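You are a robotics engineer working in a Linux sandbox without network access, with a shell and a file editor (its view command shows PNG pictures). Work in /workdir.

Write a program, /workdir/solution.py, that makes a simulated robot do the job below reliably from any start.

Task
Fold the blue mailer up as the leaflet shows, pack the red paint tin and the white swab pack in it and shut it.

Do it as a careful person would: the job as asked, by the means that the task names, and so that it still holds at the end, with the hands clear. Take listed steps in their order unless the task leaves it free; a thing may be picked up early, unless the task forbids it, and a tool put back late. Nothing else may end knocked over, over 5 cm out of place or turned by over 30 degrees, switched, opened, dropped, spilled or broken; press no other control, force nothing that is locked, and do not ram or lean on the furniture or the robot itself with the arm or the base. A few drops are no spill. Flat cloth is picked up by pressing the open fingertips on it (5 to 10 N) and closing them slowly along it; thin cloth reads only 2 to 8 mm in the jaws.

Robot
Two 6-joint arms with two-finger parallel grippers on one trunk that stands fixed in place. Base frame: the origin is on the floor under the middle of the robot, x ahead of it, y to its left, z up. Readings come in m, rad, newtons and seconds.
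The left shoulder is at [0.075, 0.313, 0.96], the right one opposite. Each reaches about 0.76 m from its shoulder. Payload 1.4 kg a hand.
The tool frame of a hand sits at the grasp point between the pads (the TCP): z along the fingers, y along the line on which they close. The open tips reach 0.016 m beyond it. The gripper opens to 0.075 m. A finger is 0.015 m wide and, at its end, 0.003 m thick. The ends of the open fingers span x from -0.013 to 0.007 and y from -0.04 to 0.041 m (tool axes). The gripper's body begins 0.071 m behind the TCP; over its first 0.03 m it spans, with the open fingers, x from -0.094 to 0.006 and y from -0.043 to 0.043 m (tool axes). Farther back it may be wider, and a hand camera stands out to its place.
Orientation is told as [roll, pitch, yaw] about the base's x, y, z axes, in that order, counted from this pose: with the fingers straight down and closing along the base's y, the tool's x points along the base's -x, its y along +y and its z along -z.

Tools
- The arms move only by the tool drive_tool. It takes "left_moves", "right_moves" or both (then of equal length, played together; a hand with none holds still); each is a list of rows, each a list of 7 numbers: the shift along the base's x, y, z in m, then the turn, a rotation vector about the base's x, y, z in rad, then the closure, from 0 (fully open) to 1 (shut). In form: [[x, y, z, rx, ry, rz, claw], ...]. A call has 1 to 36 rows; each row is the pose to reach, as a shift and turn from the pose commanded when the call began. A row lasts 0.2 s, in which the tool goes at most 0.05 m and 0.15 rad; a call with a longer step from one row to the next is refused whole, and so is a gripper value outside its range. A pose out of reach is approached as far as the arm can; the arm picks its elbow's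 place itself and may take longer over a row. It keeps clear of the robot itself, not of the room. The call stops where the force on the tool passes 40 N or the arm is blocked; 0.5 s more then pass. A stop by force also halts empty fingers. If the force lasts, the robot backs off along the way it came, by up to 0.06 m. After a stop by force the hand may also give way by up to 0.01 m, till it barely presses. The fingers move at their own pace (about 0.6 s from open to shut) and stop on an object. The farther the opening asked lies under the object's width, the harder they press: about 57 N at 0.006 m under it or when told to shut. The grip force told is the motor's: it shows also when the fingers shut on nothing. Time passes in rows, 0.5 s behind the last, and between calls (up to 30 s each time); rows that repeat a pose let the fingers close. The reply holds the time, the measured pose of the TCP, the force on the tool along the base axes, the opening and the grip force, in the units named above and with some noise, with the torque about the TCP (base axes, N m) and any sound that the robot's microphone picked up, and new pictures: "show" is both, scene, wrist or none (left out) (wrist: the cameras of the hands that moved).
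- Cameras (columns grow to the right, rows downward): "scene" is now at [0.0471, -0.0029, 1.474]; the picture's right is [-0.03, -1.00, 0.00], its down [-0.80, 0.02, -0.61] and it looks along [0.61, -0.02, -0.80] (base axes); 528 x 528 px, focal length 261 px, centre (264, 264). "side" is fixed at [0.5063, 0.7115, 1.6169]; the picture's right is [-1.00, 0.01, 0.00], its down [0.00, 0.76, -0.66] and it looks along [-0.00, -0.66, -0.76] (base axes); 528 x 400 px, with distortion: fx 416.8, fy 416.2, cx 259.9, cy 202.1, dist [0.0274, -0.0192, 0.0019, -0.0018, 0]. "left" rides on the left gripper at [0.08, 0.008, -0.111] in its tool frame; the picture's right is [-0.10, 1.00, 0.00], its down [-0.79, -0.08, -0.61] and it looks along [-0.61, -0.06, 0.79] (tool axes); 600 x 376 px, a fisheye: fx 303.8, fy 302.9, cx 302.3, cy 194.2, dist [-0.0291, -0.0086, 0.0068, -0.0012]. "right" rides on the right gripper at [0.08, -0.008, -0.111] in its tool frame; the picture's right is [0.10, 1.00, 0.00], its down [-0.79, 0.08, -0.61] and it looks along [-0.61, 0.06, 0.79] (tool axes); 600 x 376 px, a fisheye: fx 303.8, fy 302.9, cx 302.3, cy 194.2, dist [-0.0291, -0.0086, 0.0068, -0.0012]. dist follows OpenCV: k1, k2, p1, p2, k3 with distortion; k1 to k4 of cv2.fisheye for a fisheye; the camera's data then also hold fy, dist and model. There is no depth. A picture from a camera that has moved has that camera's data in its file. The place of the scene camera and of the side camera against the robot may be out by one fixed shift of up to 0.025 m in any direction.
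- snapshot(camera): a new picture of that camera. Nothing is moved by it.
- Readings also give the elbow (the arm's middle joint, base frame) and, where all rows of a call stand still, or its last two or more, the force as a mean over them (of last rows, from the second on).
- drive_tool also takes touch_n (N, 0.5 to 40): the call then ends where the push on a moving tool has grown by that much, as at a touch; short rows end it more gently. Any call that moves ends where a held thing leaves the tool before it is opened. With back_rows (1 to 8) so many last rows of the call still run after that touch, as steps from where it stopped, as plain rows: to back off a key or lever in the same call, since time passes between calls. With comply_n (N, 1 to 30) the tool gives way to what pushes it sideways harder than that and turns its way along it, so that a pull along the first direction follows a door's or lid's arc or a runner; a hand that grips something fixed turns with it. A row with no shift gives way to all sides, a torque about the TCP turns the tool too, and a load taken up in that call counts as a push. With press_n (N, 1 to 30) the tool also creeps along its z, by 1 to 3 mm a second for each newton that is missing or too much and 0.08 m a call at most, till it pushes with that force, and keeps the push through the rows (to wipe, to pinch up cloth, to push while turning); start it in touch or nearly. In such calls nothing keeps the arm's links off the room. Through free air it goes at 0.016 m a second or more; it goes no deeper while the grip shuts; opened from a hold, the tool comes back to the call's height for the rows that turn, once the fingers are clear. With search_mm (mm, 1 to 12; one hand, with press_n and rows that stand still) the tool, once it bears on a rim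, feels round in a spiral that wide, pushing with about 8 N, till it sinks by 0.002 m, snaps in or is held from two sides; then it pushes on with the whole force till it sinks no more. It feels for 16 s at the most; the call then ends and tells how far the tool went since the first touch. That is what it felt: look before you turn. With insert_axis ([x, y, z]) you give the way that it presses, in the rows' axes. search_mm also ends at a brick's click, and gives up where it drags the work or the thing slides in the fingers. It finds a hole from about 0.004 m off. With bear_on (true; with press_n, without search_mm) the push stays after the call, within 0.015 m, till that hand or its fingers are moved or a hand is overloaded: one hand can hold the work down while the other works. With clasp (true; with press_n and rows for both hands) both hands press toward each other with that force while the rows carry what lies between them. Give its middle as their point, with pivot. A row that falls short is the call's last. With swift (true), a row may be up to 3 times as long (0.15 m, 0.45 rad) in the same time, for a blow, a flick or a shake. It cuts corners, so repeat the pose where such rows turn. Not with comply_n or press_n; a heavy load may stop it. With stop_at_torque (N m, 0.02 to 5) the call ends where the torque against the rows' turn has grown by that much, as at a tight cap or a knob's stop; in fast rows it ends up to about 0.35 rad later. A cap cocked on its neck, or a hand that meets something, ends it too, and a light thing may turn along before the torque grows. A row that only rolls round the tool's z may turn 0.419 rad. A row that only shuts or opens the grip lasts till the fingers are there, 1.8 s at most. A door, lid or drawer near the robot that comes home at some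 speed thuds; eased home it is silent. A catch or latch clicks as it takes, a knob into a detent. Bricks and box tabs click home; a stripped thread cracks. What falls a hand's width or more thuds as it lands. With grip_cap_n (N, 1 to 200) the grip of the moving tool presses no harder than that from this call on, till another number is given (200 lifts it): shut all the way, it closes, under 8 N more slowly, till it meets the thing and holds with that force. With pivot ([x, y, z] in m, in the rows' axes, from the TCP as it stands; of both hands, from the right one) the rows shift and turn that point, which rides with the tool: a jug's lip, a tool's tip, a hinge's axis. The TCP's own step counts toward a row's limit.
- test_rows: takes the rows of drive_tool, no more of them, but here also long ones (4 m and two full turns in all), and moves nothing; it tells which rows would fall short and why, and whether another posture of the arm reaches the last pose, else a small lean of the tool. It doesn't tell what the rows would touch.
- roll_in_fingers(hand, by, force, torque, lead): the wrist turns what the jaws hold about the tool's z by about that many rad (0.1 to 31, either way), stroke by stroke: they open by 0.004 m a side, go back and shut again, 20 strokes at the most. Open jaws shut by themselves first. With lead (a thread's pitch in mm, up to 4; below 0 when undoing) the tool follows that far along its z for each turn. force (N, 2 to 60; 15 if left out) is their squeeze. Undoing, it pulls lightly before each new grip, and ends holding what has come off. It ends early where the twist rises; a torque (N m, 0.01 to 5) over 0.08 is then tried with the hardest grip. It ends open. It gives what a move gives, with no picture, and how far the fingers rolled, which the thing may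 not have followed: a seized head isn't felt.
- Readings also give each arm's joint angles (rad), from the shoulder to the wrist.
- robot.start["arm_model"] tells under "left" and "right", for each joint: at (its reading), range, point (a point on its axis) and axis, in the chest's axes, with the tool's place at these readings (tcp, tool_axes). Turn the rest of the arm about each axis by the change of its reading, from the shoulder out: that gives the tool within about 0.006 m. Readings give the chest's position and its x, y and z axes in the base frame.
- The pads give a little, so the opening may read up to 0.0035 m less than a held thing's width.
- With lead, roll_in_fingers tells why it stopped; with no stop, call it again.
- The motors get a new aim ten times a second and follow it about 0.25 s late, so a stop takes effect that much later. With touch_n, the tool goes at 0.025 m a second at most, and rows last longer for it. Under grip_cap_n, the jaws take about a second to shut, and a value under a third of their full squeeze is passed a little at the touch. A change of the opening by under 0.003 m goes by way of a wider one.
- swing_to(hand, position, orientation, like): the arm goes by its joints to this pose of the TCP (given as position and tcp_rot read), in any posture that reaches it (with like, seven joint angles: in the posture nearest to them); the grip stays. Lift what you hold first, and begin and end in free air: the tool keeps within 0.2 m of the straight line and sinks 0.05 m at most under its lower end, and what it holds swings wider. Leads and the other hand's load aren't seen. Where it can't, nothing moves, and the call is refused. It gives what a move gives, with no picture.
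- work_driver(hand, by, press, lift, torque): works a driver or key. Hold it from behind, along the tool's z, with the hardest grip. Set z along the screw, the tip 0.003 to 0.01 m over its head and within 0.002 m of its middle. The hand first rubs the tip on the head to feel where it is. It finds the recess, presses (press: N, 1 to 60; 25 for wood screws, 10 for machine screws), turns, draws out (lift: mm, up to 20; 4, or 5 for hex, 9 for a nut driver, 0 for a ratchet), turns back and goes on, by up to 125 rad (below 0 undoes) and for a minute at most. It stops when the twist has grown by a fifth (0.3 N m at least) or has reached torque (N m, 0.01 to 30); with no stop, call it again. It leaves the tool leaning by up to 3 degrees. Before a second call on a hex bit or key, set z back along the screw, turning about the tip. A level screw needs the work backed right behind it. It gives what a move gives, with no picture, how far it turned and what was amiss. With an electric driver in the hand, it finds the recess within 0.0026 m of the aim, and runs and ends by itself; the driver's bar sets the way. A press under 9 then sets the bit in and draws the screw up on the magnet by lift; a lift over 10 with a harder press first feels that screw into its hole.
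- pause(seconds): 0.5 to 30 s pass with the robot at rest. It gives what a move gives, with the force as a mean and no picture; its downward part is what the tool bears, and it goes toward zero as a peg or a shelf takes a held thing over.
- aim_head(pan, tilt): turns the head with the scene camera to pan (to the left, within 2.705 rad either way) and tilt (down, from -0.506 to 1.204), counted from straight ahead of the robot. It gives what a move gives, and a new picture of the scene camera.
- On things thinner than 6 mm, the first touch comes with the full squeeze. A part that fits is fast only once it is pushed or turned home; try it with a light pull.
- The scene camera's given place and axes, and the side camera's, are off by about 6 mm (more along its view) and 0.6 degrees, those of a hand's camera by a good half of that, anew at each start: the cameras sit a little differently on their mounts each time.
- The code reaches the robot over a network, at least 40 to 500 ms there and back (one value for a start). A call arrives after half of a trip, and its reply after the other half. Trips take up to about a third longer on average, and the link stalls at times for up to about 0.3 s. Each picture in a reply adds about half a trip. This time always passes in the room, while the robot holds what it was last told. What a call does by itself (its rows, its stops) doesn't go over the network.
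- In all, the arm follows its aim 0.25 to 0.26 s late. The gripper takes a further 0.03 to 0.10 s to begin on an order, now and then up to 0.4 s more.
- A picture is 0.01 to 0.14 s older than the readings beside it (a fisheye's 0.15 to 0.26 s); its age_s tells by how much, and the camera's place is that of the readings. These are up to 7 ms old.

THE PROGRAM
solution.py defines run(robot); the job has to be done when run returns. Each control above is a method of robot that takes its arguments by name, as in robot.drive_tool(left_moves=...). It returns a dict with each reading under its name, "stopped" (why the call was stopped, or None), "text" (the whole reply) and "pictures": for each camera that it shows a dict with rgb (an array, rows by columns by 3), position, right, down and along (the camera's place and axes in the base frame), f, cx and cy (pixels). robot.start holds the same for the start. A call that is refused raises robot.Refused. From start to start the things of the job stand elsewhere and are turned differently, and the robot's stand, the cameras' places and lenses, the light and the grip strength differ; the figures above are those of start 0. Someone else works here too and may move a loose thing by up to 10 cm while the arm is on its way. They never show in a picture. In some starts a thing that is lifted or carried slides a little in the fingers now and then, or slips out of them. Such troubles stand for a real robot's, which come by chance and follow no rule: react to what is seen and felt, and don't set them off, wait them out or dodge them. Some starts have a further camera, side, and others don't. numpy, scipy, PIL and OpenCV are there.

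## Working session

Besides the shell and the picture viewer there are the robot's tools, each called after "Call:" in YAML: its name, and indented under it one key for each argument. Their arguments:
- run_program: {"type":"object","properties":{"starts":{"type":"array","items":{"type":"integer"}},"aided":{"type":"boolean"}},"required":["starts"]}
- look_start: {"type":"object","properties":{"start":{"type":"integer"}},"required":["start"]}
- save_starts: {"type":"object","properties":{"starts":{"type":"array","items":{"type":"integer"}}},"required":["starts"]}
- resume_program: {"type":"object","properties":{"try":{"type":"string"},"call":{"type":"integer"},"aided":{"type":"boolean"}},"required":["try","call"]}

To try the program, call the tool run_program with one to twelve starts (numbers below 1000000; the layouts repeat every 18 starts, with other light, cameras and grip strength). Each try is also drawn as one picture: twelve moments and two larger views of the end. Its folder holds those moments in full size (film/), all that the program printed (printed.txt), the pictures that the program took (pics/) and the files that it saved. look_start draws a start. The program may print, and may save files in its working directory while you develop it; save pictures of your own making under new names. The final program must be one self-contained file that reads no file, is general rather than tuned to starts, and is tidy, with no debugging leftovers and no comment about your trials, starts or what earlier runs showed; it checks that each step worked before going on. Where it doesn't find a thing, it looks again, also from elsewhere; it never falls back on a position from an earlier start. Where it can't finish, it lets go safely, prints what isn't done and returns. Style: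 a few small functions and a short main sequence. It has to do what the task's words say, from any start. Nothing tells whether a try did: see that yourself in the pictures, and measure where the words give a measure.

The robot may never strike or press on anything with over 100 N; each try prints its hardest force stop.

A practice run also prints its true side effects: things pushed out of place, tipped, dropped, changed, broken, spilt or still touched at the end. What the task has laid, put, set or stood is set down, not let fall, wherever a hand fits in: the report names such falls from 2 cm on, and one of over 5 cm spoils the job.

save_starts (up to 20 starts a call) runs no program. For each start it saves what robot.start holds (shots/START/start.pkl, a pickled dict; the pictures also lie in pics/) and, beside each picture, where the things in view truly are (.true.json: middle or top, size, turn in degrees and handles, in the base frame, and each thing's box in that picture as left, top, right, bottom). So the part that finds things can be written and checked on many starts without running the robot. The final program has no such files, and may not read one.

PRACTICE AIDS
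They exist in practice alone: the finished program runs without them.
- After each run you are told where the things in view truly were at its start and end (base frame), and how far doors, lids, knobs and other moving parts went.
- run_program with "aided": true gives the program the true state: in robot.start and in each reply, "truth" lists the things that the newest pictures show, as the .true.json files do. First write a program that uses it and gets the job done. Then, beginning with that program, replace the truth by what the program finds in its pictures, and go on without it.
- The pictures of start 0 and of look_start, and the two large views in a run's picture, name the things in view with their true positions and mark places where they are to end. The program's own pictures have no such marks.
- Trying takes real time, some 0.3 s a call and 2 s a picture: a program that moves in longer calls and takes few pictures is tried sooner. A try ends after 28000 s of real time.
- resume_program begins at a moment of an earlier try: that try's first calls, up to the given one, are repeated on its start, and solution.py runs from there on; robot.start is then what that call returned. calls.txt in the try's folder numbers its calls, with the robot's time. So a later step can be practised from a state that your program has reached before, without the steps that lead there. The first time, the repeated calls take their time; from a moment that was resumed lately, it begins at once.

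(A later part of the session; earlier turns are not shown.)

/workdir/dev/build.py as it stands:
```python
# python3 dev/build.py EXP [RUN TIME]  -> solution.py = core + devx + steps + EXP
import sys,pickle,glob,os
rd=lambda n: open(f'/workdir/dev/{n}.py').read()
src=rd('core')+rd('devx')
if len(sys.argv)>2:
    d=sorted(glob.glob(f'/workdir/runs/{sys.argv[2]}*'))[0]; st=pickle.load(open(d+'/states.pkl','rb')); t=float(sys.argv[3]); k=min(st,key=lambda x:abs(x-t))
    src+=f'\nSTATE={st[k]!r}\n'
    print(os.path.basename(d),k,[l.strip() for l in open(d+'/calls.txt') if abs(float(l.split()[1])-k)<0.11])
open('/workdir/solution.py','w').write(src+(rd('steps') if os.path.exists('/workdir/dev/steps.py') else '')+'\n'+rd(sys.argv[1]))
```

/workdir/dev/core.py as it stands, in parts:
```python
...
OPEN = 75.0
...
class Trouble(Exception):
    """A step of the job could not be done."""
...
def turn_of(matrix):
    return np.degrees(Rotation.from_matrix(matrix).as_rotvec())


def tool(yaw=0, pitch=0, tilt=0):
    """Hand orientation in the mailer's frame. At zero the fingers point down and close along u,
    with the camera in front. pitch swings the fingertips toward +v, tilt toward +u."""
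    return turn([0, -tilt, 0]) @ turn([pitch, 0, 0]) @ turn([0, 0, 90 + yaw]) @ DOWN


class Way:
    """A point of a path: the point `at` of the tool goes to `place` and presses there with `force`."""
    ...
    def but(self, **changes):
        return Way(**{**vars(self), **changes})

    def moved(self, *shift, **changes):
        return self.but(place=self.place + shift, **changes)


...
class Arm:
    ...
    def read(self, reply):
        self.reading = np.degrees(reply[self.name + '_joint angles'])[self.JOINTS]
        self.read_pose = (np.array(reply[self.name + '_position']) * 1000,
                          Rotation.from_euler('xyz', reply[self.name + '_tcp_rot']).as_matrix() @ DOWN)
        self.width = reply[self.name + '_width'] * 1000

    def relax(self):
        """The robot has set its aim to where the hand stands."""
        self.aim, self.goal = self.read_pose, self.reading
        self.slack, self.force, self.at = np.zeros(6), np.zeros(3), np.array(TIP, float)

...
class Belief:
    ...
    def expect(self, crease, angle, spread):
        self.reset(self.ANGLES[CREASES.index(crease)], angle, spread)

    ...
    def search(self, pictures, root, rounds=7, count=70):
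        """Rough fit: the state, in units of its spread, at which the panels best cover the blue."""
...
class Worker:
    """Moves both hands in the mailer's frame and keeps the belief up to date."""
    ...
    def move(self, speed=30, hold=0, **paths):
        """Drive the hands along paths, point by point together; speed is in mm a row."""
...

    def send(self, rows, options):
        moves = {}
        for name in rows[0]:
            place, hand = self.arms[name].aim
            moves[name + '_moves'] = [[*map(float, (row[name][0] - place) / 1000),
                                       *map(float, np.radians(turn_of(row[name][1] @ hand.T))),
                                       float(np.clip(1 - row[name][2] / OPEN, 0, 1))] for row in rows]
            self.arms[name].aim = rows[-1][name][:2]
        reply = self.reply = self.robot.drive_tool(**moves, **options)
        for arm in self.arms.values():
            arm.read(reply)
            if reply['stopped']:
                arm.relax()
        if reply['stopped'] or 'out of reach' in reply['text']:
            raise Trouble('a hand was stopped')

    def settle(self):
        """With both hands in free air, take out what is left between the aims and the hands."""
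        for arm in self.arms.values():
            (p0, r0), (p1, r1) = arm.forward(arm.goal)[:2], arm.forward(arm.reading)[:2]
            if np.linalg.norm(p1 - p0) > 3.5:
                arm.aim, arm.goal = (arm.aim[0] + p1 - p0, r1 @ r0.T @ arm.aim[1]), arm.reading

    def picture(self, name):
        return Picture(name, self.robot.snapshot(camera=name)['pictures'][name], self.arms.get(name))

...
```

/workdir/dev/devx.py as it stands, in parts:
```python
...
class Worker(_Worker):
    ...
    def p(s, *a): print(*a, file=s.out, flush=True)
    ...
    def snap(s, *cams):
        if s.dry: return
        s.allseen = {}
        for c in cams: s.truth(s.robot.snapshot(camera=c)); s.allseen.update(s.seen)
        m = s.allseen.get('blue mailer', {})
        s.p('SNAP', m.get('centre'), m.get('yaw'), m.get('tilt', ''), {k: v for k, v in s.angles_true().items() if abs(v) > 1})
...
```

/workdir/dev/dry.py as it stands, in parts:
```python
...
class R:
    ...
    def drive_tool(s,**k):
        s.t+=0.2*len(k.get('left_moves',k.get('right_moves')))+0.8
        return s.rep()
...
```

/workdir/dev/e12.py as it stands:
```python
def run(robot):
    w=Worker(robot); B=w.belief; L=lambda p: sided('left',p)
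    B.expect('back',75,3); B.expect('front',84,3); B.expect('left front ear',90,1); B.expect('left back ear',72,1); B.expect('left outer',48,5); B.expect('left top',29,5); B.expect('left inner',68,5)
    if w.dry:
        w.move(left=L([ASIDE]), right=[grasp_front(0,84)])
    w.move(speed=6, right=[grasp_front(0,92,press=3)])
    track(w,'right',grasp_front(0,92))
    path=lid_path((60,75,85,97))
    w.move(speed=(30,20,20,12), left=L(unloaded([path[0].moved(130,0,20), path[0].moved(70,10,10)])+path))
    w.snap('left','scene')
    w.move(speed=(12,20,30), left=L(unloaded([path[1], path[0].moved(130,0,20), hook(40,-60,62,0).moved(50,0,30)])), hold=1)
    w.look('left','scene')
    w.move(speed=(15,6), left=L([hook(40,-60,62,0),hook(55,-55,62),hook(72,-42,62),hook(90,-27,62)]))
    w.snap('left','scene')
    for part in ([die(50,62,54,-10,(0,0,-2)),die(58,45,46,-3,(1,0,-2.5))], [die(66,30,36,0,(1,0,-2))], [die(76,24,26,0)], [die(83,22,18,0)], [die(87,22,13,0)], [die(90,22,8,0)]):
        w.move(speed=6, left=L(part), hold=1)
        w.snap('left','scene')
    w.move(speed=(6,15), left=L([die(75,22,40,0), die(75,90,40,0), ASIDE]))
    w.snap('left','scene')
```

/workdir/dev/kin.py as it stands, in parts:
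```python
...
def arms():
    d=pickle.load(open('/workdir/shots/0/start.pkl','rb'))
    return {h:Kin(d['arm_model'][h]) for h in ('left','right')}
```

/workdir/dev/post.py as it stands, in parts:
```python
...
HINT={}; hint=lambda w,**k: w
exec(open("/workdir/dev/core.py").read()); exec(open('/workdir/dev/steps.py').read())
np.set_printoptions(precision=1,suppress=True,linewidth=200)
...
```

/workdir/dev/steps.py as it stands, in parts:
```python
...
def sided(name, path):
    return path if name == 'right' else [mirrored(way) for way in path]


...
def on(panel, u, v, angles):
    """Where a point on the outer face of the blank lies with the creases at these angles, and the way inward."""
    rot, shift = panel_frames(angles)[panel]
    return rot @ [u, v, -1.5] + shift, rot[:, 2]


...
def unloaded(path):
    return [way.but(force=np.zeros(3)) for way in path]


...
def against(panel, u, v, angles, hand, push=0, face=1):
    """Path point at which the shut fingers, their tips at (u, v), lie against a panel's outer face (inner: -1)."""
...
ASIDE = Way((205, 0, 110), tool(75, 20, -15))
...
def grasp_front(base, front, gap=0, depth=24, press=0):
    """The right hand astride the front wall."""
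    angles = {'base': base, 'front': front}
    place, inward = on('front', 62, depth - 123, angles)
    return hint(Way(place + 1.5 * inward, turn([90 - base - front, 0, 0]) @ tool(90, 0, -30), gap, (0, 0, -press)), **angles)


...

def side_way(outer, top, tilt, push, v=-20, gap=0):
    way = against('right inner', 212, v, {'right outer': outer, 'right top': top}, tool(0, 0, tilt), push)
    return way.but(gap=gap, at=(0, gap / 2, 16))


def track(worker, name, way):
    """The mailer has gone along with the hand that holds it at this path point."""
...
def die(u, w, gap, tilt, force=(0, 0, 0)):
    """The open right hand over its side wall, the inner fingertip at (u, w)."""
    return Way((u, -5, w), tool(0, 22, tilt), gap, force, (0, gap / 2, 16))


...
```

```bash
cd /workdir; cat >> dev/steps.py <<'E'
def nudge(slope, wing=0):
    """The shut right hand behind the lid's wing, with the back wall at this slope."""
    return against('right wing', 110, 170, {'back': slope, 'right wing': wing}, tool(0, 10, -45), 0.5)
E
sed -i 's/    path=lid_path((60,75,85,97))/    path=[nudge(a) for a in (60,75,85,97)]/' dev/e12.py
python3 dev/build.py e12 042 221.7; python3 dev/dry.py 10 c x=350 | head -5
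```

```text
042_start10 221.7 ['121 221.7 s drive_tool']
time 35
leg 12 {'l': [-139, -5, 34]} {'left outer': 40} [l tip/left inner -5]
leg 16 {'l': [-50, -5, 62]} {} [l tip/left outer -6] [l tip/left top -3] [l tip/left inner -13] [l finger/left inner -10]
leg 17 {'l': [-58, -5, 45]} {} [l finger/left inner -13]
leg 18 {'l': [-66, -5, 30]} {} [l finger/left inner -13]
```

Call:
resume_program:
  try: "042_start10"
  call: 121
  aided: true

```text
start 10: the program crashed; ended at 255 s after 17 calls; force stops 0; side effects: kit box front is still touched; kit box left side is still touched; kit box left inner is still touched; picture: runs/043_start10/film.png
truly, at the start (base frame, m): blue mailer middle [0.344, -0.004, 0.741], turned -76.0 degrees; red paint tin middle [0.382, 0.308, 0.749], turned 156.0 degrees; blue mailer inside top [0.348, -0.003, 0.743], turned -76.0 degrees; white swab pack middle [0.27, -0.332, 0.75], turned -10.0 degrees; blue mailer right wall top middle [0.385, -0.166, 0.741], turned to 0.0 degrees (shut 90.0, open 0.0); blue mailer right inner wall middle [0.394, -0.2, 0.741], turned to 0.0 degrees (shut 90.0, open 0.0); blue mailer right outer wall middle [0.376, -0.131, 0.741], turned to -0.0 degrees (shut 90.0, open 0.0); blue mailer right front ear middle [0.287, -0.144, 0.741], turned to -0.0 degrees (shut 90.0, open 0.0); blue mailer right back ear middle [0.461, -0.1, 0.741], turned to 0.0 degrees (shut 90.0, open 0.0); blue mailer left front ear middle [0.227, 0.091, 0.741], turned to -0.0 degrees (shut 90.0, open 0.0); blue mailer left outer wall middle [0.312, 0.123, 0.741], turned to -0.0 degrees (shut 90.0, open 0.0); blue mailer left wall top middle [0.303, 0.157, 0.741], turned to 0.0 degrees (shut 90.0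, open 0.0); blue mailer front wall middle [0.256, -0.027, 0.741], turned to 0.0 degrees (shut 90.0, open 0.0); blue mailer left inner wall middle [0.294, 0.192, 0.741], turned to 0.0 degrees (shut 90.0, open 0.0); blue mailer left back ear middle [0.402, 0.135, 0.741], turned to 0.0 degrees (shut 90.0, open 0.0); blue mailer back wall middle [0.433, 0.018, 0.741], turned to -0.0 degrees (shut 90.0, open 0.0)
truly, at the end (base frame, m): blue mailer middle [0.354, -0.007, 0.742], turned -92.0 degrees; red paint tin middle [0.382, 0.308, 0.749], turned 156.0 degrees; blue mailer inside top [0.358, -0.007, 0.743], turned -92.0 degrees; white swab pack middle [0.27, -0.332, 0.75], turned -10.0 degrees; blue mailer left inner wall middle [0.356, 0.074, 0.782], turned to 113.6 degrees (shut 90.0, open 0.0); blue mailer left outer wall middle [0.357, 0.091, 0.774], turned to 89.6 degrees (shut 90.0, open 0.0); blue mailer left front ear middle [0.325, 0.089, 0.772], turned to 89.7 degrees (shut 90.0, open 0.0); blue mailer left wall top middle [0.357, 0.089, 0.809], turned to 44.0 degrees (shut 90.0, open 0.0); blue mailer left back ear middle [0.396, 0.087, 0.777], turned to 89.4 degrees (shut 90.0, open 0.0); blue mailer right front ear middle [0.292, -0.127, 0.773], turned to 0.0 degrees (shut 90.0, open 0.0); blue mailer front wall middle [0.295, -0.005, 0.774], turned to 91.4 degrees (shut 90.0, open 0.0); blue mailer right outer wall middle [0.35, -0.138, 0.742], turned to 0.3 degrees (shut 90.0, open 0.0); blue mailer back wall middle [0.419, -0.009, 0.774], turned to 79.3 degrees (shut 90.0, open 0.0); blue mailer right wall top middle [0.348, -0.174, 0.742], turned to 0.0 degrees (shut 90.0, open 0.0); blue mailer left lid wing middle [0.438, 0.101, 0.863], turned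 to 1.0 degrees (shut 90.0, open 0.0); blue mailer right back ear middle [0.417, -0.13, 0.772], turned to -4.6 degrees (shut 90.0, open 0.0)
truly, parts that move: blue mailer right wall top turns from 90 (shut) to 0 (open) degrees: 0 at the start, 0 to 0 on the way, 0 at the end; blue mailer right inner wall turns from 90 (shut) to 0 (open) degrees: 0 at the start, 0 to 0 on the way, 0 at the end; blue mailer right outer wall turns from 90 (shut) to 0 (open) degrees: -0 at the start, -0 to 0.4 on the way, 0.3 at the end; blue mailer right front ear turns from 90 (shut) to 0 (open) degrees: -0 at the start, -0 to -0 on the way, 0 at the end; blue mailer right back ear turns from 90 (shut) to 0 (open) degrees: 0 at the start, -4.6 to 0 on the way, -4.6 at the end; blue mailer left front ear turns from 90 (shut) to 0 (open) degrees: -0 at the start, -0 to 89.7 on the way, 89.7 at the end; blue mailer left outer wall turns from 90 (shut) to 0 (open) degrees: -0 at the start, -0 to 89.7 on the way, 89.6 at the end; blue mailer left wall top turns from 90 (shut) to 0 (open) degrees: 0 at the start, 0 to 56.6 on the way, 44 at the end
Traceback (most recent call last):
  File "solution.py", line 899, in run
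    w.move(speed=6, left=L(part), hold=1)
    ~~~~~~^^^^^^^^^^^^^^^^^^^^^^^^^^^^^^^
  File "solution.py", line 491, in move
    self.send(fine[i:i + 36], options)
    ~~~~~~~~~^^^^^^^^^^^^^^^^^^^^^^^^^
  File "solution.py", line 585, in send
    if err: raise err
            ^^^^^^^^^
  File "solution.py", line 576, in send
    try: _Worker.send(s, rows, options); err = None
         ~~~~~~~~~~~~^^^^^^^^^^^^^^^^^^
  File "solution.py", line 507, in send
    raise Trouble('a hand was stopped')
<run_path>.Trouble: a hand was stopped
```

```bash
cd /workdir; cat $(ls -d runs/* | tail -1)/out.txt | cut -c1-260; python3 dev/mon.py last 4 0.65 scene@: left@:
```

```text
t=223.3 r at [ 61.1 -56.6  38.9] err [-0.9  0.9 -2.6] F [-0.8  2.3 -2.6] w2.4 
TRACK [361.7  -4.8 740.6 -92. ]
t=230.9 l at [-111.9   60.   111.4] err [-1.9  3.2 -1.6] F [ 1.  -6.6  1.5] w0.0 
SNAP [0.353, -0.007, 0.742] -91.0 1 {'left wing': 2.8, 'front': 92.3, 'left inner': 68.0, 'left top': 29.2, 'left back ear': 86.9, 'left outer': 44.8, 'lid': 4.2, 'right wing': 26.6, 'right back ear': -4.6}
t=237.3 l at [-189.    -5.4   63.4] err [-0.2 -0.4 -0.4] F [ 1.8 -2.2  1.8] w62.3 
LOOK ('left', 'scene') [106, 263] [361.4  -4.8 741.9 -91.8] true [0.353, -0.007, 0.741] -91.0 front=84/91.5 back=80/80.8 lid=3/? lfe=90/89.6 lbe=72/77.3 lo=46/44.8 lt=30/29.2 li=68/67.8 rbe=-6/-4.6 rw=21/?
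t=243.7 l at [-100.    -8.    53.4] err [-0.4 -2.9 -0.1] F [ 2.3  0.1 -1. ] w62.4 
SNAP [0.353, -0.007, 0.741] -92.0 0 {'left inner': 67.7, 'left top': 29.1, 'left outer': 87.1, 'left front ear': 89.6, 'left back ear': 88.7, 'front': 91.5, 'back': 76.5, 'lid': 1.2}
t=248.0 l at [-53.1  -6.1  54.5] err [ 4.9 -1.1  9.5] F [ 2.2  5.  -9.4] w47.0 
SNAP [0.353, -0.007, 0.741] -92.0 0 {'left inner': 105.5, 'left top': 12.8, 'left outer': 88.5, 'left front ear': 89.6, 'left back ear': 96.3, 'front': 91.4, 'back': 77.6, 'lid': 1.2}
t=251.3 l at [-67.3  -7.6  27.7] err [-1.2 -2.6 -2.3] F [ 0.4  1.2 -2.4] w36.4 
SNAP [0.353, -0.007, 0.741] -92.0 0 {'left inner': 110.2, 'left outer': 89.4, 'left front ear': 89.7, 'left top': 42.7, 'left back ear': 89.4, 'front': 91.4, 'back': 78.9, 'right back ear': -4.6}
t=254.7 l at [-85.1  -6.2  25.9] err [0. 0. 0.] F [-2.5 -1.6 -1.3] w29.2 
   >> stopped in row 3 (left hand): the held thing left the tool; the commanded pose is now the measured one []
```

View /workdir/pics/a.png

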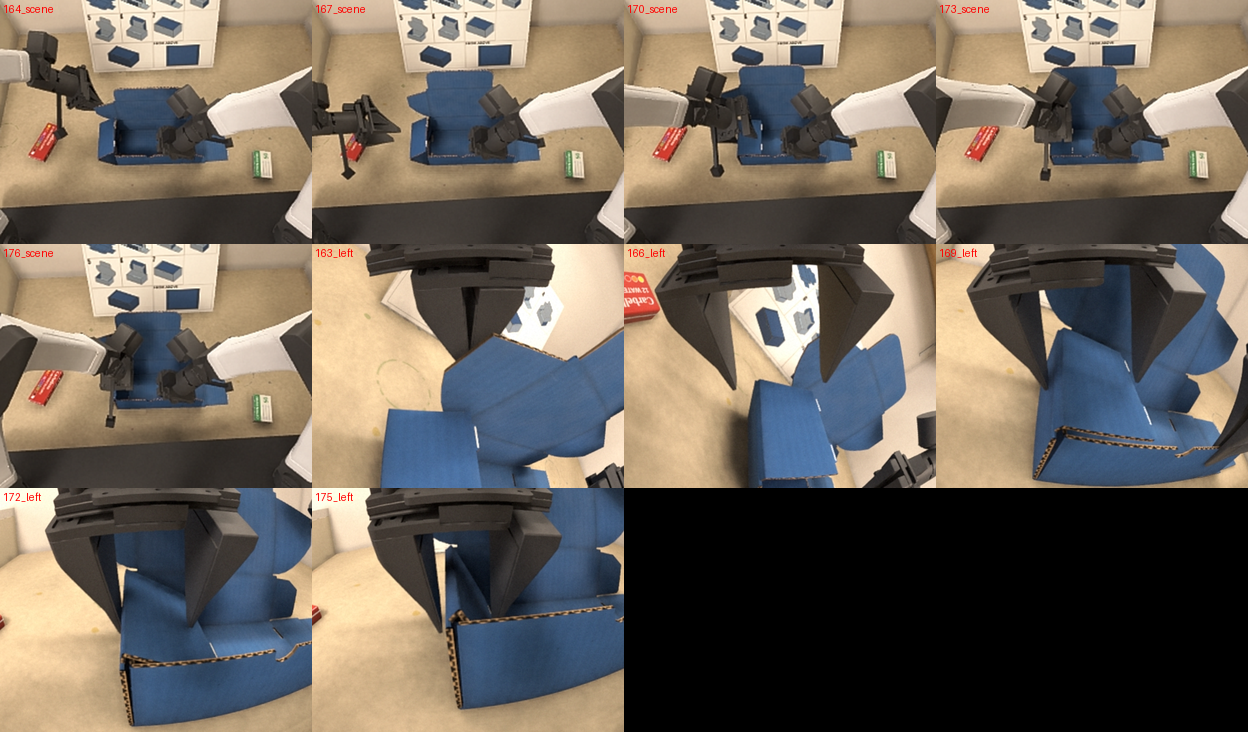

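```bash
cd /workdir; python3 - <<'E'
s=open('dev/core.py').read()
a=s.index("    def send(self, rows, options):"); b=s.index("    def settle(self):")
s=s[:a]+'''    def send(self, rows, options):
        """One call of the robot. Card that gives way between the fingers ends it early: then go on."""
        stay = {name: (*arm.aim, arm.gap) for name, arm in self.arms.items()}
        for _ in range(4):
            moves = {}
            for name in rows[0]:
                place, hand = self.arms[name].aim
                moves[name + '_moves'] = [[*map(float, (row[name][0] - place) / 1000),
                                           *map(float, np.radians(turn_of(row[name][1] @ hand.T))),
                                           float(np.clip(1 - row[name][2] / OPEN, 0, 1))] for row in rows]
            reply = self.reply = self.robot.drive_tool(**moves, **options)
            for name, arm in self.arms.items():
                arm.read(reply)
                arm.aim = arm.read_pose if reply['stopped'] else rows[-1].get(name, stay[name])[:2]
            done = re.search(r'row (\\d+).*left the tool', reply['stopped'] or '')
            if not done:
                break
            rows = [{**stay, **row} for row in rows[max(0, int(done[1]) - 2):]]
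        if reply['stopped']:
            for arm in self.arms.values():
                arm.relax()
        if reply['stopped'] or 'out of reach' in reply['text']:
            raise Trouble('a hand was stopped')

'''+s[b:]
s='import re\n\n'+s
open('dev/core.py','w').write(s)
E
cat > dev/e13.py <<'E'
def run(robot):
    w=Worker(robot); B=w.belief; L=lambda p: sided('left',p)
    for part in ([die(76,24,26,0)], [die(83,22,18,0)], [die(87,22,13,0)], [die(90,22,9,0)], [die(90,22,6,0)]):
        w.move(speed=6, left=L(part), hold=1)
        w.snap('left','scene')
    w.move(speed=(6,15), left=L([die(80,22,30,0), die(80,90,30,0), ASIDE]))
    w.snap('left','scene')
E
python3 dev/build.py e13 043 251.3
```

```text
043_start10 251.3 ['135 251.3 s drive_tool']
```

Call:
resume_program:
  try: "043_start10"
  call: 135
  aided: true

```text
start 10: the program ran to its end; ended at 279 s after 22 calls; force stops 0; side effects: kit box front is still touched; picture: runs/044_start10/film.png
truly, at the start (base frame, m): blue mailer middle [0.344, -0.004, 0.741], turned -76.0 degrees; red paint tin middle [0.382, 0.308, 0.749], turned 156.0 degrees; blue mailer inside top [0.348, -0.003, 0.743], turned -76.0 degrees; white swab pack middle [0.27, -0.332, 0.75], turned -10.0 degrees; blue mailer right wall top middle [0.385, -0.166, 0.741], turned to 0.0 degrees (shut 90.0, open 0.0); blue mailer right inner wall middle [0.394, -0.2, 0.741], turned to 0.0 degrees (shut 90.0, open 0.0); blue mailer right outer wall middle [0.376, -0.131, 0.741], turned to -0.0 degrees (shut 90.0, open 0.0); blue mailer right front ear middle [0.287, -0.144, 0.741], turned to -0.0 degrees (shut 90.0, open 0.0); blue mailer right back ear middle [0.461, -0.1, 0.741], turned to 0.0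 degrees (shut 90.0, open 0.0); blue mailer left front ear middle [0.227, 0.091, 0.741], turned to -0.0 degrees (shut 90.0, open 0.0); blue mailer left outer wall middle [0.312, 0.123, 0.741], turned to -0.0 degrees (shut 90.0, open 0.0); blue mailer left wall top middle [0.303, 0.157, 0.741], turned to 0.0 degrees (shut 90.0, open 0.0); blue mailer front wall middle [0.256, -0.027, 0.741], turned to 0.0 degrees (shut 90.0, open 0.0); blue mailer left inner wall middle [0.294, 0.192, 0.741], turned to 0.0 degrees (shut 90.0, open 0.0); blue mailer left back ear middle [0.402, 0.135, 0.741], turned to 0.0 degrees (shut 90.0, open 0.0); blue mailer back wall middle [0.433, 0.018, 0.741], turned to -0.0 degrees (shut 90.0, open 0.0)
truly, at the end (base frame, m): blue mailer middle [0.354, -0.007, 0.742], turned -92.0 degrees; red paint tin middle [0.382, 0.308, 0.749], turned 156.0 degrees; blue mailer inside top [0.358, -0.007, 0.743], turned -92.0 degrees; white swab pack middle [0.27, -0.332, 0.75], turned -10.0 degrees; blue mailer right front ear middle [0.292, -0.126, 0.773], turned to 0.0 degrees (shut 90.0, open 0.0); blue mailer front wall middle [0.296, -0.005, 0.774], turned to 91.6 degrees (shut 90.0, open 0.0); blue mailer right outer wall middle [0.35, -0.138, 0.742], turned to 0.4 degrees (shut 90.0, open 0.0); blue mailer left wall top middle [0.358, 0.133, 0.796], turned to 31.3 degrees (shut 90.0, open 0.0); blue mailer left inner wall middle [0.357, 0.105, 0.813], turned to 72.2 degrees (shut 90.0, open 0.0); blue mailer right wall top middle [0.349, -0.173, 0.742], turned to 0.0 degrees (shut 90.0, open 0.0); blue mailer left lid wing middle [0.434, 0.102, 0.864], turned to 1.0 degrees (shut 90.0, open 0.0); blue mailer left outer wall middle [0.358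, 0.112, 0.768], turned to 50.8 degrees (shut 90.0, open 0.0); blue mailer right back ear middle [0.416, -0.13, 0.772], turned to -4.6 degrees (shut 90.0, open 0.0); blue mailer back wall middle [0.418, -0.009, 0.774], turned to 81.2 degrees (shut 90.0, open 0.0); blue mailer left back ear middle [0.395, 0.092, 0.777], turned to 79.8 degrees (shut 90.0, open 0.0); blue mailer right lid wing middle [0.417, -0.118, 0.865], turned to 26.5 degrees (shut 90.0, open 0.0)
truly, parts that move: blue mailer right wall top turns from 90 (shut) to 0 (open) degrees: 0 at the start, 0 to 0 on the way, 0 at the end; blue mailer right inner wall turns from 90 (shut) to 0 (open) degrees: 0 at the start, 0 to 0 on the way, 0 at the end; blue mailer right outer wall turns from 90 (shut) to 0 (open) degrees: -0 at the start, -0 to 0.4 on the way, 0.4 at the end; blue mailer right front ear turns from 90 (shut) to 0 (open) degrees: -0 at the start, -0 to -0 on the way, 0 at the end; blue mailer right back ear turns from 90 (shut) to 0 (open) degrees: 0 at the start, -4.6 to 0 on the way, -4.6 at the end; blue mailer left front ear turns from 90 (shut) to 0 (open) degrees: -0 at the start, -0 to 90 on the way, 89.9 at the end; blue mailer left outer wall turns from 90 (shut) to 0 (open) degrees: -0 at the start, -0 to 90.4 on the way, 50.8 at the end; blue mailer left wall top turns from 90 (shut) to 0 (open) degrees: 0 at the start, 0 to 58.5 on the way, 31.3 at the end
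```

```bash
cd /workdir; cat $(ls -d runs/* | tail -1)/out.txt | cut -c1-260; python3 dev/mon.py last 4 0.65 scene@: left@:
```

```text
t=255.2 l at [-72.9  -3.6  25.7] err [3.2 1.5 1.8] F [-0.3 -0.4 -2.4] w24.7 
SNAP [0.354, -0.007, 0.741] -92.0 0 {'left inner': 113.8, 'left outer': 89.6, 'left front ear': 89.7, 'left top': 44.7, 'left back ear': 89.4, 'front': 91.4, 'back': 79.7, 'right back ear': -4.6}
t=259.5 l at [-80.2  -2.   22.9] err [2.9 3.1 1. ] F [-2.5 -1.9 -2. ] w18.2 
SNAP [0.354, -0.008, 0.741] -92.0 0 {'left inner': 121.2, 'left outer': 90.3, 'left front ear': 89.8, 'left top': 46.9, 'left back ear': 89.9, 'front': 91.4, 'back': 80.7, 'right back ear': -4.6}
t=263.9 l at [-84.7  -2.2  22.1] err [2.4 3.  0.1] F [-1.5 -0.2  0.5] w13.0 
SNAP [0.354, -0.008, 0.741] -92.0 0 {'left inner': 121.5, 'left outer': 90.4, 'left front ear': 90.0, 'left top': 52.8, 'left back ear': 89.9, 'front': 91.4, 'back': 81.2, 'right back ear': -4.6}
t=268.5 l at [-88.7  -0.9  22.3] err [1.4 4.3 0.3] F [-1.6 -0.4  0.4] w9.8 
SNAP [0.355, -0.008, 0.741] -92.0 0 {'left inner': 120.6, 'left outer': 90.4, 'left front ear': 90.0, 'left top': 57.8, 'left back ear': 90.0, 'front': 91.3, 'back': 81.6, 'right back ear': -4.6}
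t=271.4 l at [-89.2  -2.1  22.2] err [0.9 3.1 0.3] F [ 3.4  1.9 -0.1] w8.5 
SNAP [0.355, -0.008, 0.742] -92.0 0 {'left inner': 121.0, 'left outer': 90.4, 'left front ear': 89.9, 'left top': 58.5, 'left back ear': 90.0, 'front': 91.3, 'back': 81.7, 'right back ear': -4.6}
t=277.8 l at [-207.2   -1.4  109. ] err [-2.2 -1.3 -0.9] F [-0.8 -0.8 -0. ] w0.0 
SNAP [0.354, -0.007, 0.742] -92.0 0 {'front': 91.6, 'left top': 31.3, 'left inner': 72.2, 'left outer': 50.8, 'right back ear': -4.6, 'back': 81.2, 'left back ear': 79.8, 'right wing': 26.5}
```

View /workdir/pics/a.png

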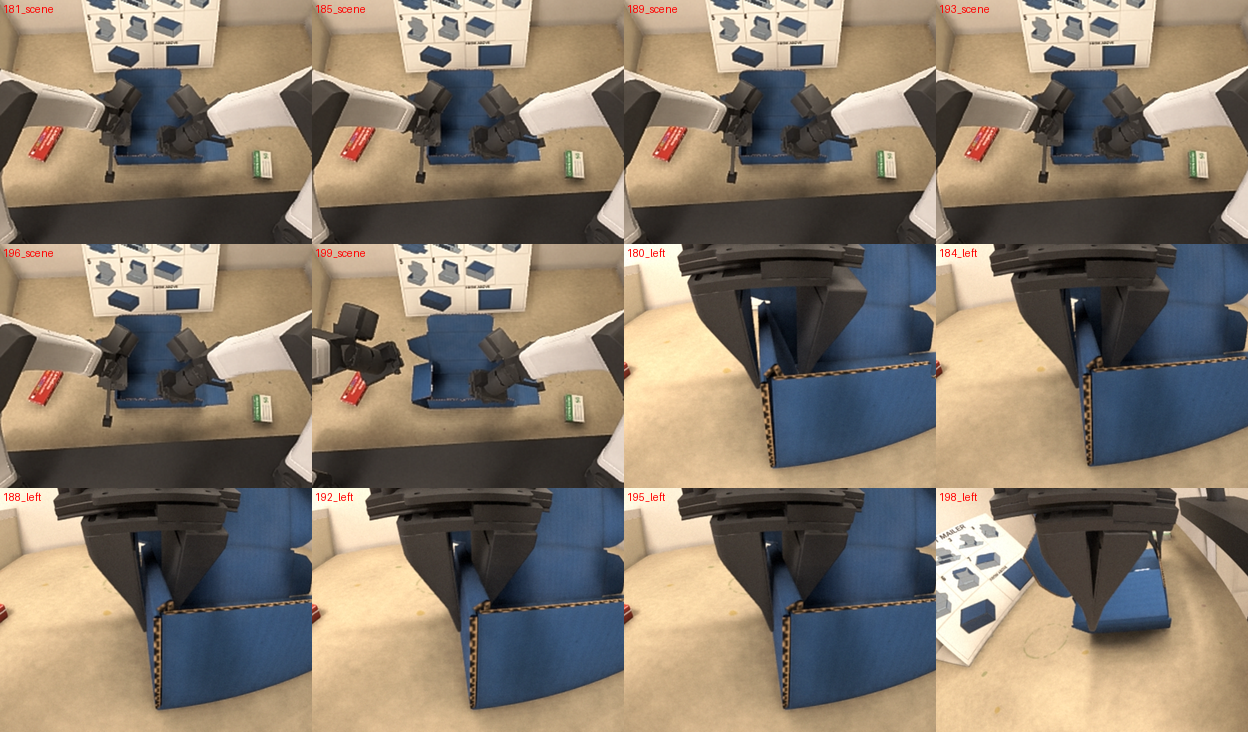

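```bash
cd /workdir; cat runs/040*/out.txt | cut -c1-220; cat runs/042*/out.txt | cut -c1-200; sed -n 95,102p runs/040*/calls.txt
```

```text
t=183.6 r at [ 60.4 -49.3  87. ] err [-1.5  2.3  1.2] F [ 1.1  0.2 -0.6] w2.4 
t=183.6 l at [-212.7  -43.1    8. ] err [-0.7 -1.  -0. ] F [ 1.6 -2.3  2.9] w0.0 
SNAP [0.353, -0.003, 0.766] -91.0 24 {'front': 63.7, 'left top': 1.1, 'left front ear': 89.7, 'right back ear': -4.5, 'left back ear': 70.2, 'back': 73.1, 'base': 24}
t=187.2 r at [ 63.6 -57.3  39.1] err [ 1.7  5.8 -2.3] F [-0.6 -1.2 -5.4] w2.4 
t=187.2 l at [-207.   -33.4   31.4] err [ 2.8 -3.2  4. ] F [1.3 0.6 0.1] w0.0 
SNAP [0.355, -0.01, 0.741] -93.0 0 {'left inner': 6.9, 'front': 82.7, 'left top': 7.6, 'left outer': 12.8, 'left front ear': 89.6, 'right back ear': -4.5, 'back': 72.9, 'left back ear': 70.2}
t=192.7 l at [-99.6 -22.3 115.5] err [ 2.6 -2.2  0.1] F [0.3 0.6 0.8] w0.0 
SNAP [0.355, -0.011, 0.741] -93.0 0 {'left inner': 6.5, 'left top': 7.3, 'front': 82.6, 'left front ear': 89.6, 'left outer': 81.7, 'left back ear': 86.2, 'right back ear': -4.5, 'back': 70.5}
t=196.2 l at [-69.5 -12.9 110.1] err [ 3.1 -2.8  0.4] F [ 3.2  2.8 -0.9] w0.0 
SNAP [0.355, -0.011, 0.741] -93.0 0 {'left inner': 12.7, 'left top': 14.4, 'front': 82.5, 'left front ear': 97.3, 'left outer': 91.2, 'left back ear': 93.2, 'right back ear': -4.5}
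t=199.4 l at [-49.5 -13.2  92.2] err [ 4.2 -3.2  0.9] F [ 2.3  2.8 -2.2] w0.0 
SNAP [0.355, -0.011, 0.741] -93.0 0 {'left inner': 14.1, 'left top': 44.3, 'front': 82.5, 'left front ear': 98.7, 'left outer': 91.3, 'left back ear': 97.9, 'back': 70.6}
t=202.8 l at [-44.1 -12.7  69.8] err [ 2.9 -2.6  2.4] F [ 0.9  2.5 -3.8] w0.0 
SNAP [0.355, -0.011, 0.741] -93.0 0 {'left inner': 35.8, 'left top': 56.2, 'left front ear': 89.7, 'left outer': 90.1, 'front': 82.5, 'left back ear': 98.3, 'back': 70.8}
TRACK [360.8  -5.7 740.6 -92. ]
t=196.6 l at [-44.9 -13.   68.4] err [ 2.1 -2.9  1.1] F [ 0.6  2.6 -3.4] w72.2 
SNAP [0.355, -0.011, 0.741] -93.0 0 {'left top': 56.6, 'left inner': 36.9, 'left front ear': 89.7, 'left outer': 88.5, 'left back ear': 94.7, 'front': 82.5, 'back': 70.6, 'right back ear': -4.5}
t=200.0 l at [-56.3 -11.9  49. ] err [ 1.7 -3.8  4. ] F [ 1.3  2.4 -4.3] w50.6 
SNAP [0.355, -0.01, 0.741] -93.0 0 {'left top': 38.6, 'left inner': 84.9, 'left outer': 88.1, 'left front ear': 89.7, 'left back ear': 88.8, 'front': 82.5, 'back': 70.7, 'right back ear': -4.5}
t=203.8 l at [-60.  -11.1  40.7] err [ 6.1 -3.1 10.8] F [ 1.4  4.1 -7.7] w39.5 
SNAP [0.356, -0.009, 0.742] -93.0 0 {'left inner': 106.1, 'left top': 26.0, 'left outer': 89.2, 'left front ear': 89.6, 'left back ear': 89.2, 'front': 82.1, 'back': 71.2, 'right back ear': -4.5}
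t=206.9 l at [-68.8 -11.   40.3] err [ 7.3 -2.9 16.3] F [  0.7   1.3 -11.4] w32.1 
SNAP [0.356, -0.009, 0.741] -93.0 0 {'left inner': 112.8, 'left top': 25.1, 'left outer': 89.7, 'left front ear': 89.6, 'left back ear': 89.4, 'front': 82.1, 'back': 71.9, 'right back ear': -4.5}
t=209.9 l at [-74.2 -11.   39.9] err [ 8.9 -2.9 17.9] F [ -1.2  -0.9 -12.2] w30.9 
SNAP [0.356, -0.009, 0.741] -93.0 0 {'left inner': 112.7, 'left top': 26.3, 'left outer': 89.6, 'left front ear': 89.6, 'left back ear': 89.4, 'front': 82.1, 'back': 72.7, 'right back ear': -4.5}
t=212.6 l at [-77.9 -10.9  40.2] err [ 9.2 -2.8 18.3] F [ -1.2  -0.9 -10.7] w29.1 
SNAP [0.356, -0.009, 0.741] -93.0 0 {'left inner': 113.2, 'left top': 28.1, 'left outer': 89.6, 'left front ear': 89.6, 'left back ear': 89.4, 'front': 82.1, 'back': 73.5, 'right back ear': -4.5}
t=215.3 l at [-81.1 -11.   40.3] err [ 9.1 -2.8 18.4] F [-0.3 -1.1 -9.9] w27.1 
SNAP [0.356, -0.009, 0.741] -93.0 0 {'left top': 30.1, 'left inner': 113.9, 'left outer': 89.6, 'left front ear': 89.6, 'left back ear': 89.4, 'front': 82.1, 'back': 74.4, 'right back ear': -4.6}
t=221.7 l at [-205.2   -1.   110.1] err [-0.1 -0.9  0.1] F [-2.  -0.8  0.5] w0.0 
SNAP [0.356, -0.009, 0.741] -93.0 0 {'front': 82.1, 'left top': 29.3, 'left inner': 67.9, 'left outer': 48.0, 'right back ear': -4.6, 'left front ear': 89.6, 'left back ear': 73.4, 'back': 74.7}
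95 184.8 s snapshot
96 187.2 s drive_tool
97 187.7 s snapshot
98 188.4 s snapshot
99 192.7 s drive_tool
100 193.2 s snapshot
101 193.9 s snapshot
102 196.2 s drive_tool
```

```bash
cd /workdir; python3 - <<'E'
s=open('dev/steps.py').read()
s=s.replace('''def side_way(outer, top, tilt, push, v=-20, gap=0):
    way = against('right inner', 212, v,''','''def side_way(outer, top, tilt, push, v=-20, gap=0, along=212):
    way = against('right inner', along, v,''')
open('dev/steps.py','w').write(s)
E
cat > dev/e14.py <<'E'
def run(robot):
    w=Worker(robot); B=w.belief; L=lambda p: sided('left',p)
    B.expect('right wing',27,5); B.expect('back',72,3); B.expect('front',88,3); B.expect('left front ear',90,1); B.expect('left back ear',70,3)
    if w.dry: w.move(left=L([ASIDE]), right=[grasp_front(0,88)])
    hold=grasp_front(0,91,press=4)
    def held(path, **k):
        path=L(path); w.move(left=path, right=[hold.but(force=hold.force-p.force*[.7,.7,0]) for p in path], **k)
    w.move(speed=6, right=[hold]); track(w,'right',hold)
    path=[nudge(a) for a in (60,75,85,100)]
    w.move(speed=(30,20,20,12), left=L(unloaded([path[0].moved(90,0,10), path[0].moved(50,10,5)])+path))
    first=Way((212,-42,8),tool(0,10,-55))
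    w.move(speed=(12,20,30), left=L(unloaded([path[1], path[0].moved(110,0,10), first.moved(45,-10,40)])))
    w.snap('left','scene')
    w.move(speed=(20,12), right=[grasp_front(20,70)], left=L([first.moved(45,-10,30),first.moved(35,-5,0),first]))
    w.move(speed=8, right=[hold], left=L([side_way(20,0,-55,2,v=-30)]))
    track(w,'right',hold)
    w.snap('left','scene')
    held([side_way(a,0,t,1.5,along=r) for a,t,r in ((30,-55,212),(45,-50,205),(60,-45,200),(75,-38,195),(85,-32,192))]+[side_way(88,0,-30,1.5,-10,66,192)], speed=12)
    w.snap('left','scene')
    for part in (((10,-28),(30,-25)),((50,-22),(70,-20)),((85,-18),(100,-15))):
        held([side_way(91,a,t,4.5,-5,66,192) for a,t in part], speed=6)
        w.snap('left','scene')
    for part in ([die(58,56,56,-10,(0,0,-4))],[die(60,44,46,-3,(2,0,-3))], [die(68,30,34,0,(2,0,-2))], [die(76,24,26,0,(1,0,-1))], [die(83,22,18,0)], [die(90,22,9,0)], [die(90,22,6,0)]):
        held(part, speed=6, hold=1)
        w.snap('left','scene')
    w.move(speed=(6,15), left=L([die(80,22,30,0), die(80,90,30,0), ASIDE]))
    w.snap('left','scene')
E
python3 dev/build.py e14 039 178.3;  python3 dev/dry.py 10 c x=350 | grep -v 'left inner -'
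```

```text
039_start10 178.3 ['92 178.3 s drive_tool']
time 45
leg 11 {'l': [-257, -52, 48]} {} [l plate 11]
leg 12 {'r': [62, -52, 82], 'l': [-257, -52, 38]} {'base': 20, 'front': 70} [l plate 11]
leg 13 {'l': [-247, -47, 8]} {} [l plate 14]
leg 32 {'l': [-83, -5, 22], 'r': [62, -58, 41]} {'base': 0, 'front': 91} [l tip/left front ear -13] [l finger/left front ear -8]
leg 33 {'l': [-90, -5, 22], 'r': [62, -58, 41]} {'base': 0, 'front': 91} [l tip/left front ear -12] [l finger/left front ear -6]
leg 34 {'l': [-90, -5, 22], 'r': [62, -58, 41]} {'base': 0, 'front': 91} [l tip/left front ear -9] [l finger/left front ear -6]
```

Call:
resume_program:
  try: "039_start10"
  call: 92
  aided: true

```text
start 10: the program ran to its end; ended at 246 s after 45 calls; force stops 0; side effects: kit box front is still touched; picture: runs/045_start10/film.png
truly, at the start (base frame, m): blue mailer middle [0.344, -0.004, 0.741], turned -76.0 degrees; red paint tin middle [0.382, 0.308, 0.749], turned 156.0 degrees; blue mailer inside top [0.348, -0.003, 0.743], turned -76.0 degrees; white swab pack middle [0.27, -0.332, 0.75], turned -10.0 degrees; blue mailer right wall top middle [0.385, -0.166, 0.741], turned to 0.0 degrees (shut 90.0, open 0.0); blue mailer right inner wall middle [0.394, -0.2, 0.741], turned to 0.0 degrees (shut 90.0, open 0.0); blue mailer right outer wall middle [0.376, -0.131, 0.741], turned to -0.0 degrees (shut 90.0, open 0.0); blue mailer right front ear middle [0.287, -0.144, 0.741], turned to -0.0 degrees (shut 90.0, open 0.0); blue mailer right back ear middle [0.461, -0.1, 0.741], turned to 0.0 degrees (shut 90.0, open 0.0); blue mailer left front ear middle [0.227, 0.091, 0.741], turned to -0.0 degrees (shut 90.0, open 0.0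); blue mailer left outer wall middle [0.312, 0.123, 0.741], turned to -0.0 degrees (shut 90.0, open 0.0); blue mailer left wall top middle [0.303, 0.157, 0.741], turned to 0.0 degrees (shut 90.0, open 0.0); blue mailer front wall middle [0.256, -0.027, 0.741], turned to 0.0 degrees (shut 90.0, open 0.0); blue mailer left inner wall middle [0.294, 0.192, 0.741], turned to 0.0 degrees (shut 90.0, open 0.0); blue mailer left back ear middle [0.402, 0.135, 0.741], turned to 0.0 degrees (shut 90.0, open 0.0); blue mailer back wall middle [0.433, 0.018, 0.741], turned to -0.0 degrees (shut 90.0, open 0.0)
truly, at the end (base frame, m): blue mailer middle [0.354, -0.005, 0.742], turned -92.0 degrees; red paint tin middle [0.382, 0.308, 0.749], turned 156.0 degrees; blue mailer inside top [0.358, -0.006, 0.743], turned -92.0 degrees; white swab pack middle [0.27, -0.332, 0.75], turned -10.0 degrees; blue mailer right front ear middle [0.291, -0.125, 0.773], turned to 0.0 degrees (shut 90.0, open 0.0); blue mailer front wall middle [0.296, -0.003, 0.774], turned to 90.9 degrees (shut 90.0, open 0.0); blue mailer right outer wall middle [0.35, -0.136, 0.742], turned to 0.4 degrees (shut 90.0, open 0.0); blue mailer left wall top middle [0.36, 0.135, 0.796], turned to 30.6 degrees (shut 90.0, open 0.0); blue mailer left inner wall middle [0.359, 0.107, 0.815], turned to 69.3 degrees (shut 90.0, open 0.0); blue mailer right wall top middle [0.348, -0.172, 0.742], turned to 0.0 degrees (shut 90.0, open 0.0); blue mailer left outer wall middle [0.359, 0.114, 0.768], turned to 50.3 degrees (shut 90.0, open 0.0); blue mailer right back ear middle [0.417, -0.129, 0.771], turned to -4.6 degrees (shut 90.0, open 0.0); blue mailer left lid wing middle [0.442, 0.102, 0.863], turned to 1.3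 degrees (shut 90.0, open 0.0); blue mailer back wall middle [0.42, -0.008, 0.774], turned to 77.9 degrees (shut 90.0, open 0.0); blue mailer left front ear middle [0.326, 0.091, 0.773], turned to 89.6 degrees (shut 90.0, open 0.0); blue mailer left back ear middle [0.399, 0.094, 0.778], turned to 77.0 degrees (shut 90.0, open 0.0)
truly, parts that move: blue mailer right wall top turns from 90 (shut) to 0 (open) degrees: 0 at the start, 0 to 0 on the way, 0 at the end; blue mailer right inner wall turns from 90 (shut) to 0 (open) degrees: 0 at the start, 0 to 0 on the way, 0 at the end; blue mailer right outer wall turns from 90 (shut) to 0 (open) degrees: -0 at the start, -0 to 0.4 on the way, 0.4 at the end; blue mailer right front ear turns from 90 (shut) to 0 (open) degrees: -0 at the start, -0 to -0 on the way, 0 at the end; blue mailer right back ear turns from 90 (shut) to 0 (open) degrees: 0 at the start, -4.6 to 0 on the way, -4.6 at the end; blue mailer left front ear turns from 90 (shut) to 0 (open) degrees: -0 at the start, -0 to 90.1 on the way, 89.6 at the end; blue mailer left outer wall turns from 90 (shut) to 0 (open) degrees: -0 at the start, -0 to 90.4 on the way, 50.3 at the end; blue mailer left wall top turns from 90 (shut) to 0 (open) degrees: 0 at the start, 0 to 57.7 on the way, 30.6 at the end
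```

```bash
cd /workdir; cat $(ls -d runs/* | tail -1)/out.txt | grep -v ' r at' | cut -c1-230; python3 dev/mon.py last 4 0.65 left@2:
```

```text
TRACK [355.8  -1.2 740.6 -90.5]
t=186.8 l at [-111.8   52.3  111.1] err [-1.8  2.5 -1.4] F [ 0.  -5.5  1.2] w0.0 
t=191.9 l at [-257.3  -54.3   47.4] err [-0.4 -2.1 -0.6] F [ 0.9 -1.4  1.1] w0.0 
SNAP [0.347, -0.004, 0.741] -91.0 0 {'front': 90.2, 'left top': 1.1, 'right back ear': -4.5, 'back': 82.3, 'right wing': 26.6, 'lid': 1.3}
t=196.2 l at [-212.4  -43.6    7.1] err [-0.4 -1.5 -0.9] F [ 1.8 -1.2  3. ] w0.0 
t=198.4 l at [-207.4  -33.6   31.5] err [ 2.4 -3.5  4.1] F [-0.8  3.2 -0.4] w0.0 
TRACK [359.4  -2.3 740.6 -90.9]
SNAP [0.354, -0.007, 0.742] -92.0 0 {'left inner': 6.8, 'front': 90.1, 'left top': 7.6, 'left outer': 13.5, 'left front ear': 89.6, 'right back ear': -4.5, 'back': 73.6, 'left back ear': 70.2}
t=204.2 l at [-103.   -12.1   98. ] err [ 2.5 -1.9  2.7] F [ 0.8  3.7 -0.2] w66.3 
SNAP [0.355, -0.007, 0.741] -93.0 0 {'left inner': 4.1, 'left top': 4.7, 'front': 90.7, 'left outer': 84.9, 'left front ear': 89.6, 'left back ear': 87.5, 'left wing': 1.4, 'right back ear': -4.5, 'back': 70.8}
t=207.4 l at [-79.7 -10.5  95.6] err [ 5.1 -5.3  2.6] F [ 2.4  2.2 -2.3] w66.2 
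SNAP [0.355, -0.007, 0.741] -93.0 0 {'left top': 17.8, 'left inner': 12.7, 'left outer': 90.4, 'left front ear': 90.1, 'front': 90.7, 'left back ear': 91.7, 'left wing': 1.4, 'right back ear': -4.5, 'back': 70.8}
t=210.6 l at [-65.   -9.4  78.5] err [ 5.2 -4.3  1. ] F [ 1.3  3.3 -3.8] w66.4 
SNAP [0.355, -0.007, 0.741] -93.0 0 {'left top': 57.7, 'left inner': 13.3, 'left outer': 89.7, 'front': 90.7, 'left back ear': 97.8, 'left wing': 1.4, 'right back ear': -4.5, 'back': 71.0}
t=213.8 l at [-65.6  -9.9  66.3] err [ 2.5 -4.9  2.3] F [ 1.2  3.5 -5.1] w66.5 
SNAP [0.355, -0.007, 0.741] -93.0 0 {'left top': 53.3, 'left outer': 87.7, 'left inner': 48.2, 'left front ear': 89.7, 'left back ear': 91.7, 'front': 90.7, 'left wing': 1.4, 'right back ear': -4.5, 'back': 71.0}
t=217.8 l at [-56.7  -8.7  55. ] err [ 1.4 -3.6 -1. ] F [-0.7 -1.9 -3.3] w55.8 
SNAP [0.355, -0.007, 0.741] -93.0 0 {'left top': 40.4, 'left inner': 82.4, 'left front ear': 89.7, 'left outer': 88.1, 'left back ear': 89.0, 'front': 90.8, 'left wing': 1.4, 'back': 71.4, 'right back ear': -4.5}
t=220.8 l at [-54.1  -4.   46.4] err [6.  1.1 2.4] F [ 0.1  3.1 -4.7] w46.2 
SNAP [0.355, -0.007, 0.741] -93.0 0 {'left inner': 92.3, 'left top': 36.2, 'left front ear': 89.7, 'left outer': 88.5, 'left back ear': 88.9, 'front': 90.8, 'back': 71.7, 'left wing': 1.4, 'right back ear': -4.6}
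t=224.6 l at [-61.   -3.5  42.4] err [ 7.   1.5 12.4] F [  2.1   4.8 -14.1] w35.8 
SNAP [0.355, -0.007, 0.741] -93.0 0 {'left inner': 107.0, 'left top': 29.2, 'left outer': 89.2, 'left front ear': 89.7, 'left back ear': 89.3, 'front': 90.7, 'back': 72.5, 'left wing': 1.4, 'right back ear': -4.6}
t=228.1 l at [-68.2  -3.6  41.2] err [ 7.9  1.5 17.3] F [  2.    5.  -17.9] w31.1 
SNAP [0.355, -0.007, 0.741] -93.0 0 {'left inner': 111.6, 'left top': 28.8, 'left outer': 89.5, 'left front ear': 89.7, 'left back ear': 89.4, 'front': 90.7, 'back': 73.5, 'left wing': 1.4, 'right back ear': -4.6}
t=231.0 l at [-73.5  -3.7  41.2] err [ 9.6  1.4 19.3] F [  0.7   4.5 -18.3] w27.4 
SNAP [0.355, -0.007, 0.741] -93.0 0 {'left inner': 114.8, 'left top': 31.5, 'left outer': 89.7, 'left front ear': 89.7, 'left back ear': 89.4, 'front': 90.7, 'back': 74.4, 'left wing': 1.4, 'right back ear': -4.6}
t=234.4 l at [-80.3  -3.1  41.6] err [ 9.8  2.1 19.7] F [  0.2   3.5 -13.4] w23.4 
SNAP [0.355, -0.007, 0.741] -93.0 0 {'left top': 35.9, 'left inner': 115.6, 'left outer': 89.7, 'left front ear': 89.7, 'left back ear': 89.4, 'front': 90.7, 'back': 75.8, 'left wing': 1.4, 'right back ear': -4.6}
t=237.7 l at [-82.8  -3.4  41.2] err [ 7.4  1.7 19.2] F [  2.8   5.1 -13.9] w19.2 
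SNAP [0.355, -0.007, 0.741] -93.0 0 {'left top': 42.0, 'left inner': 116.4, 'left outer': 89.8, 'left front ear': 89.7, 'left back ear': 89.5, 'front': 90.7, 'left wing': 1.4, 'back': 77.3, 'right back ear': -4.6}
t=244.0 l at [-205.4   -0.2  109.5] err [-0.4 -0.1 -0.5] F [-1.  -2.3  0.9] w0.0 
SNAP [0.354, -0.005, 0.742] -92.0 0 {'front': 90.9, 'left top': 30.6, 'left inner': 69.3, 'left outer': 50.3, 'right back ear': -4.6, 'left wing': 1.3, 'back': 77.9, 'left front ear': 89.6, 'left back ear': 77.0}
```

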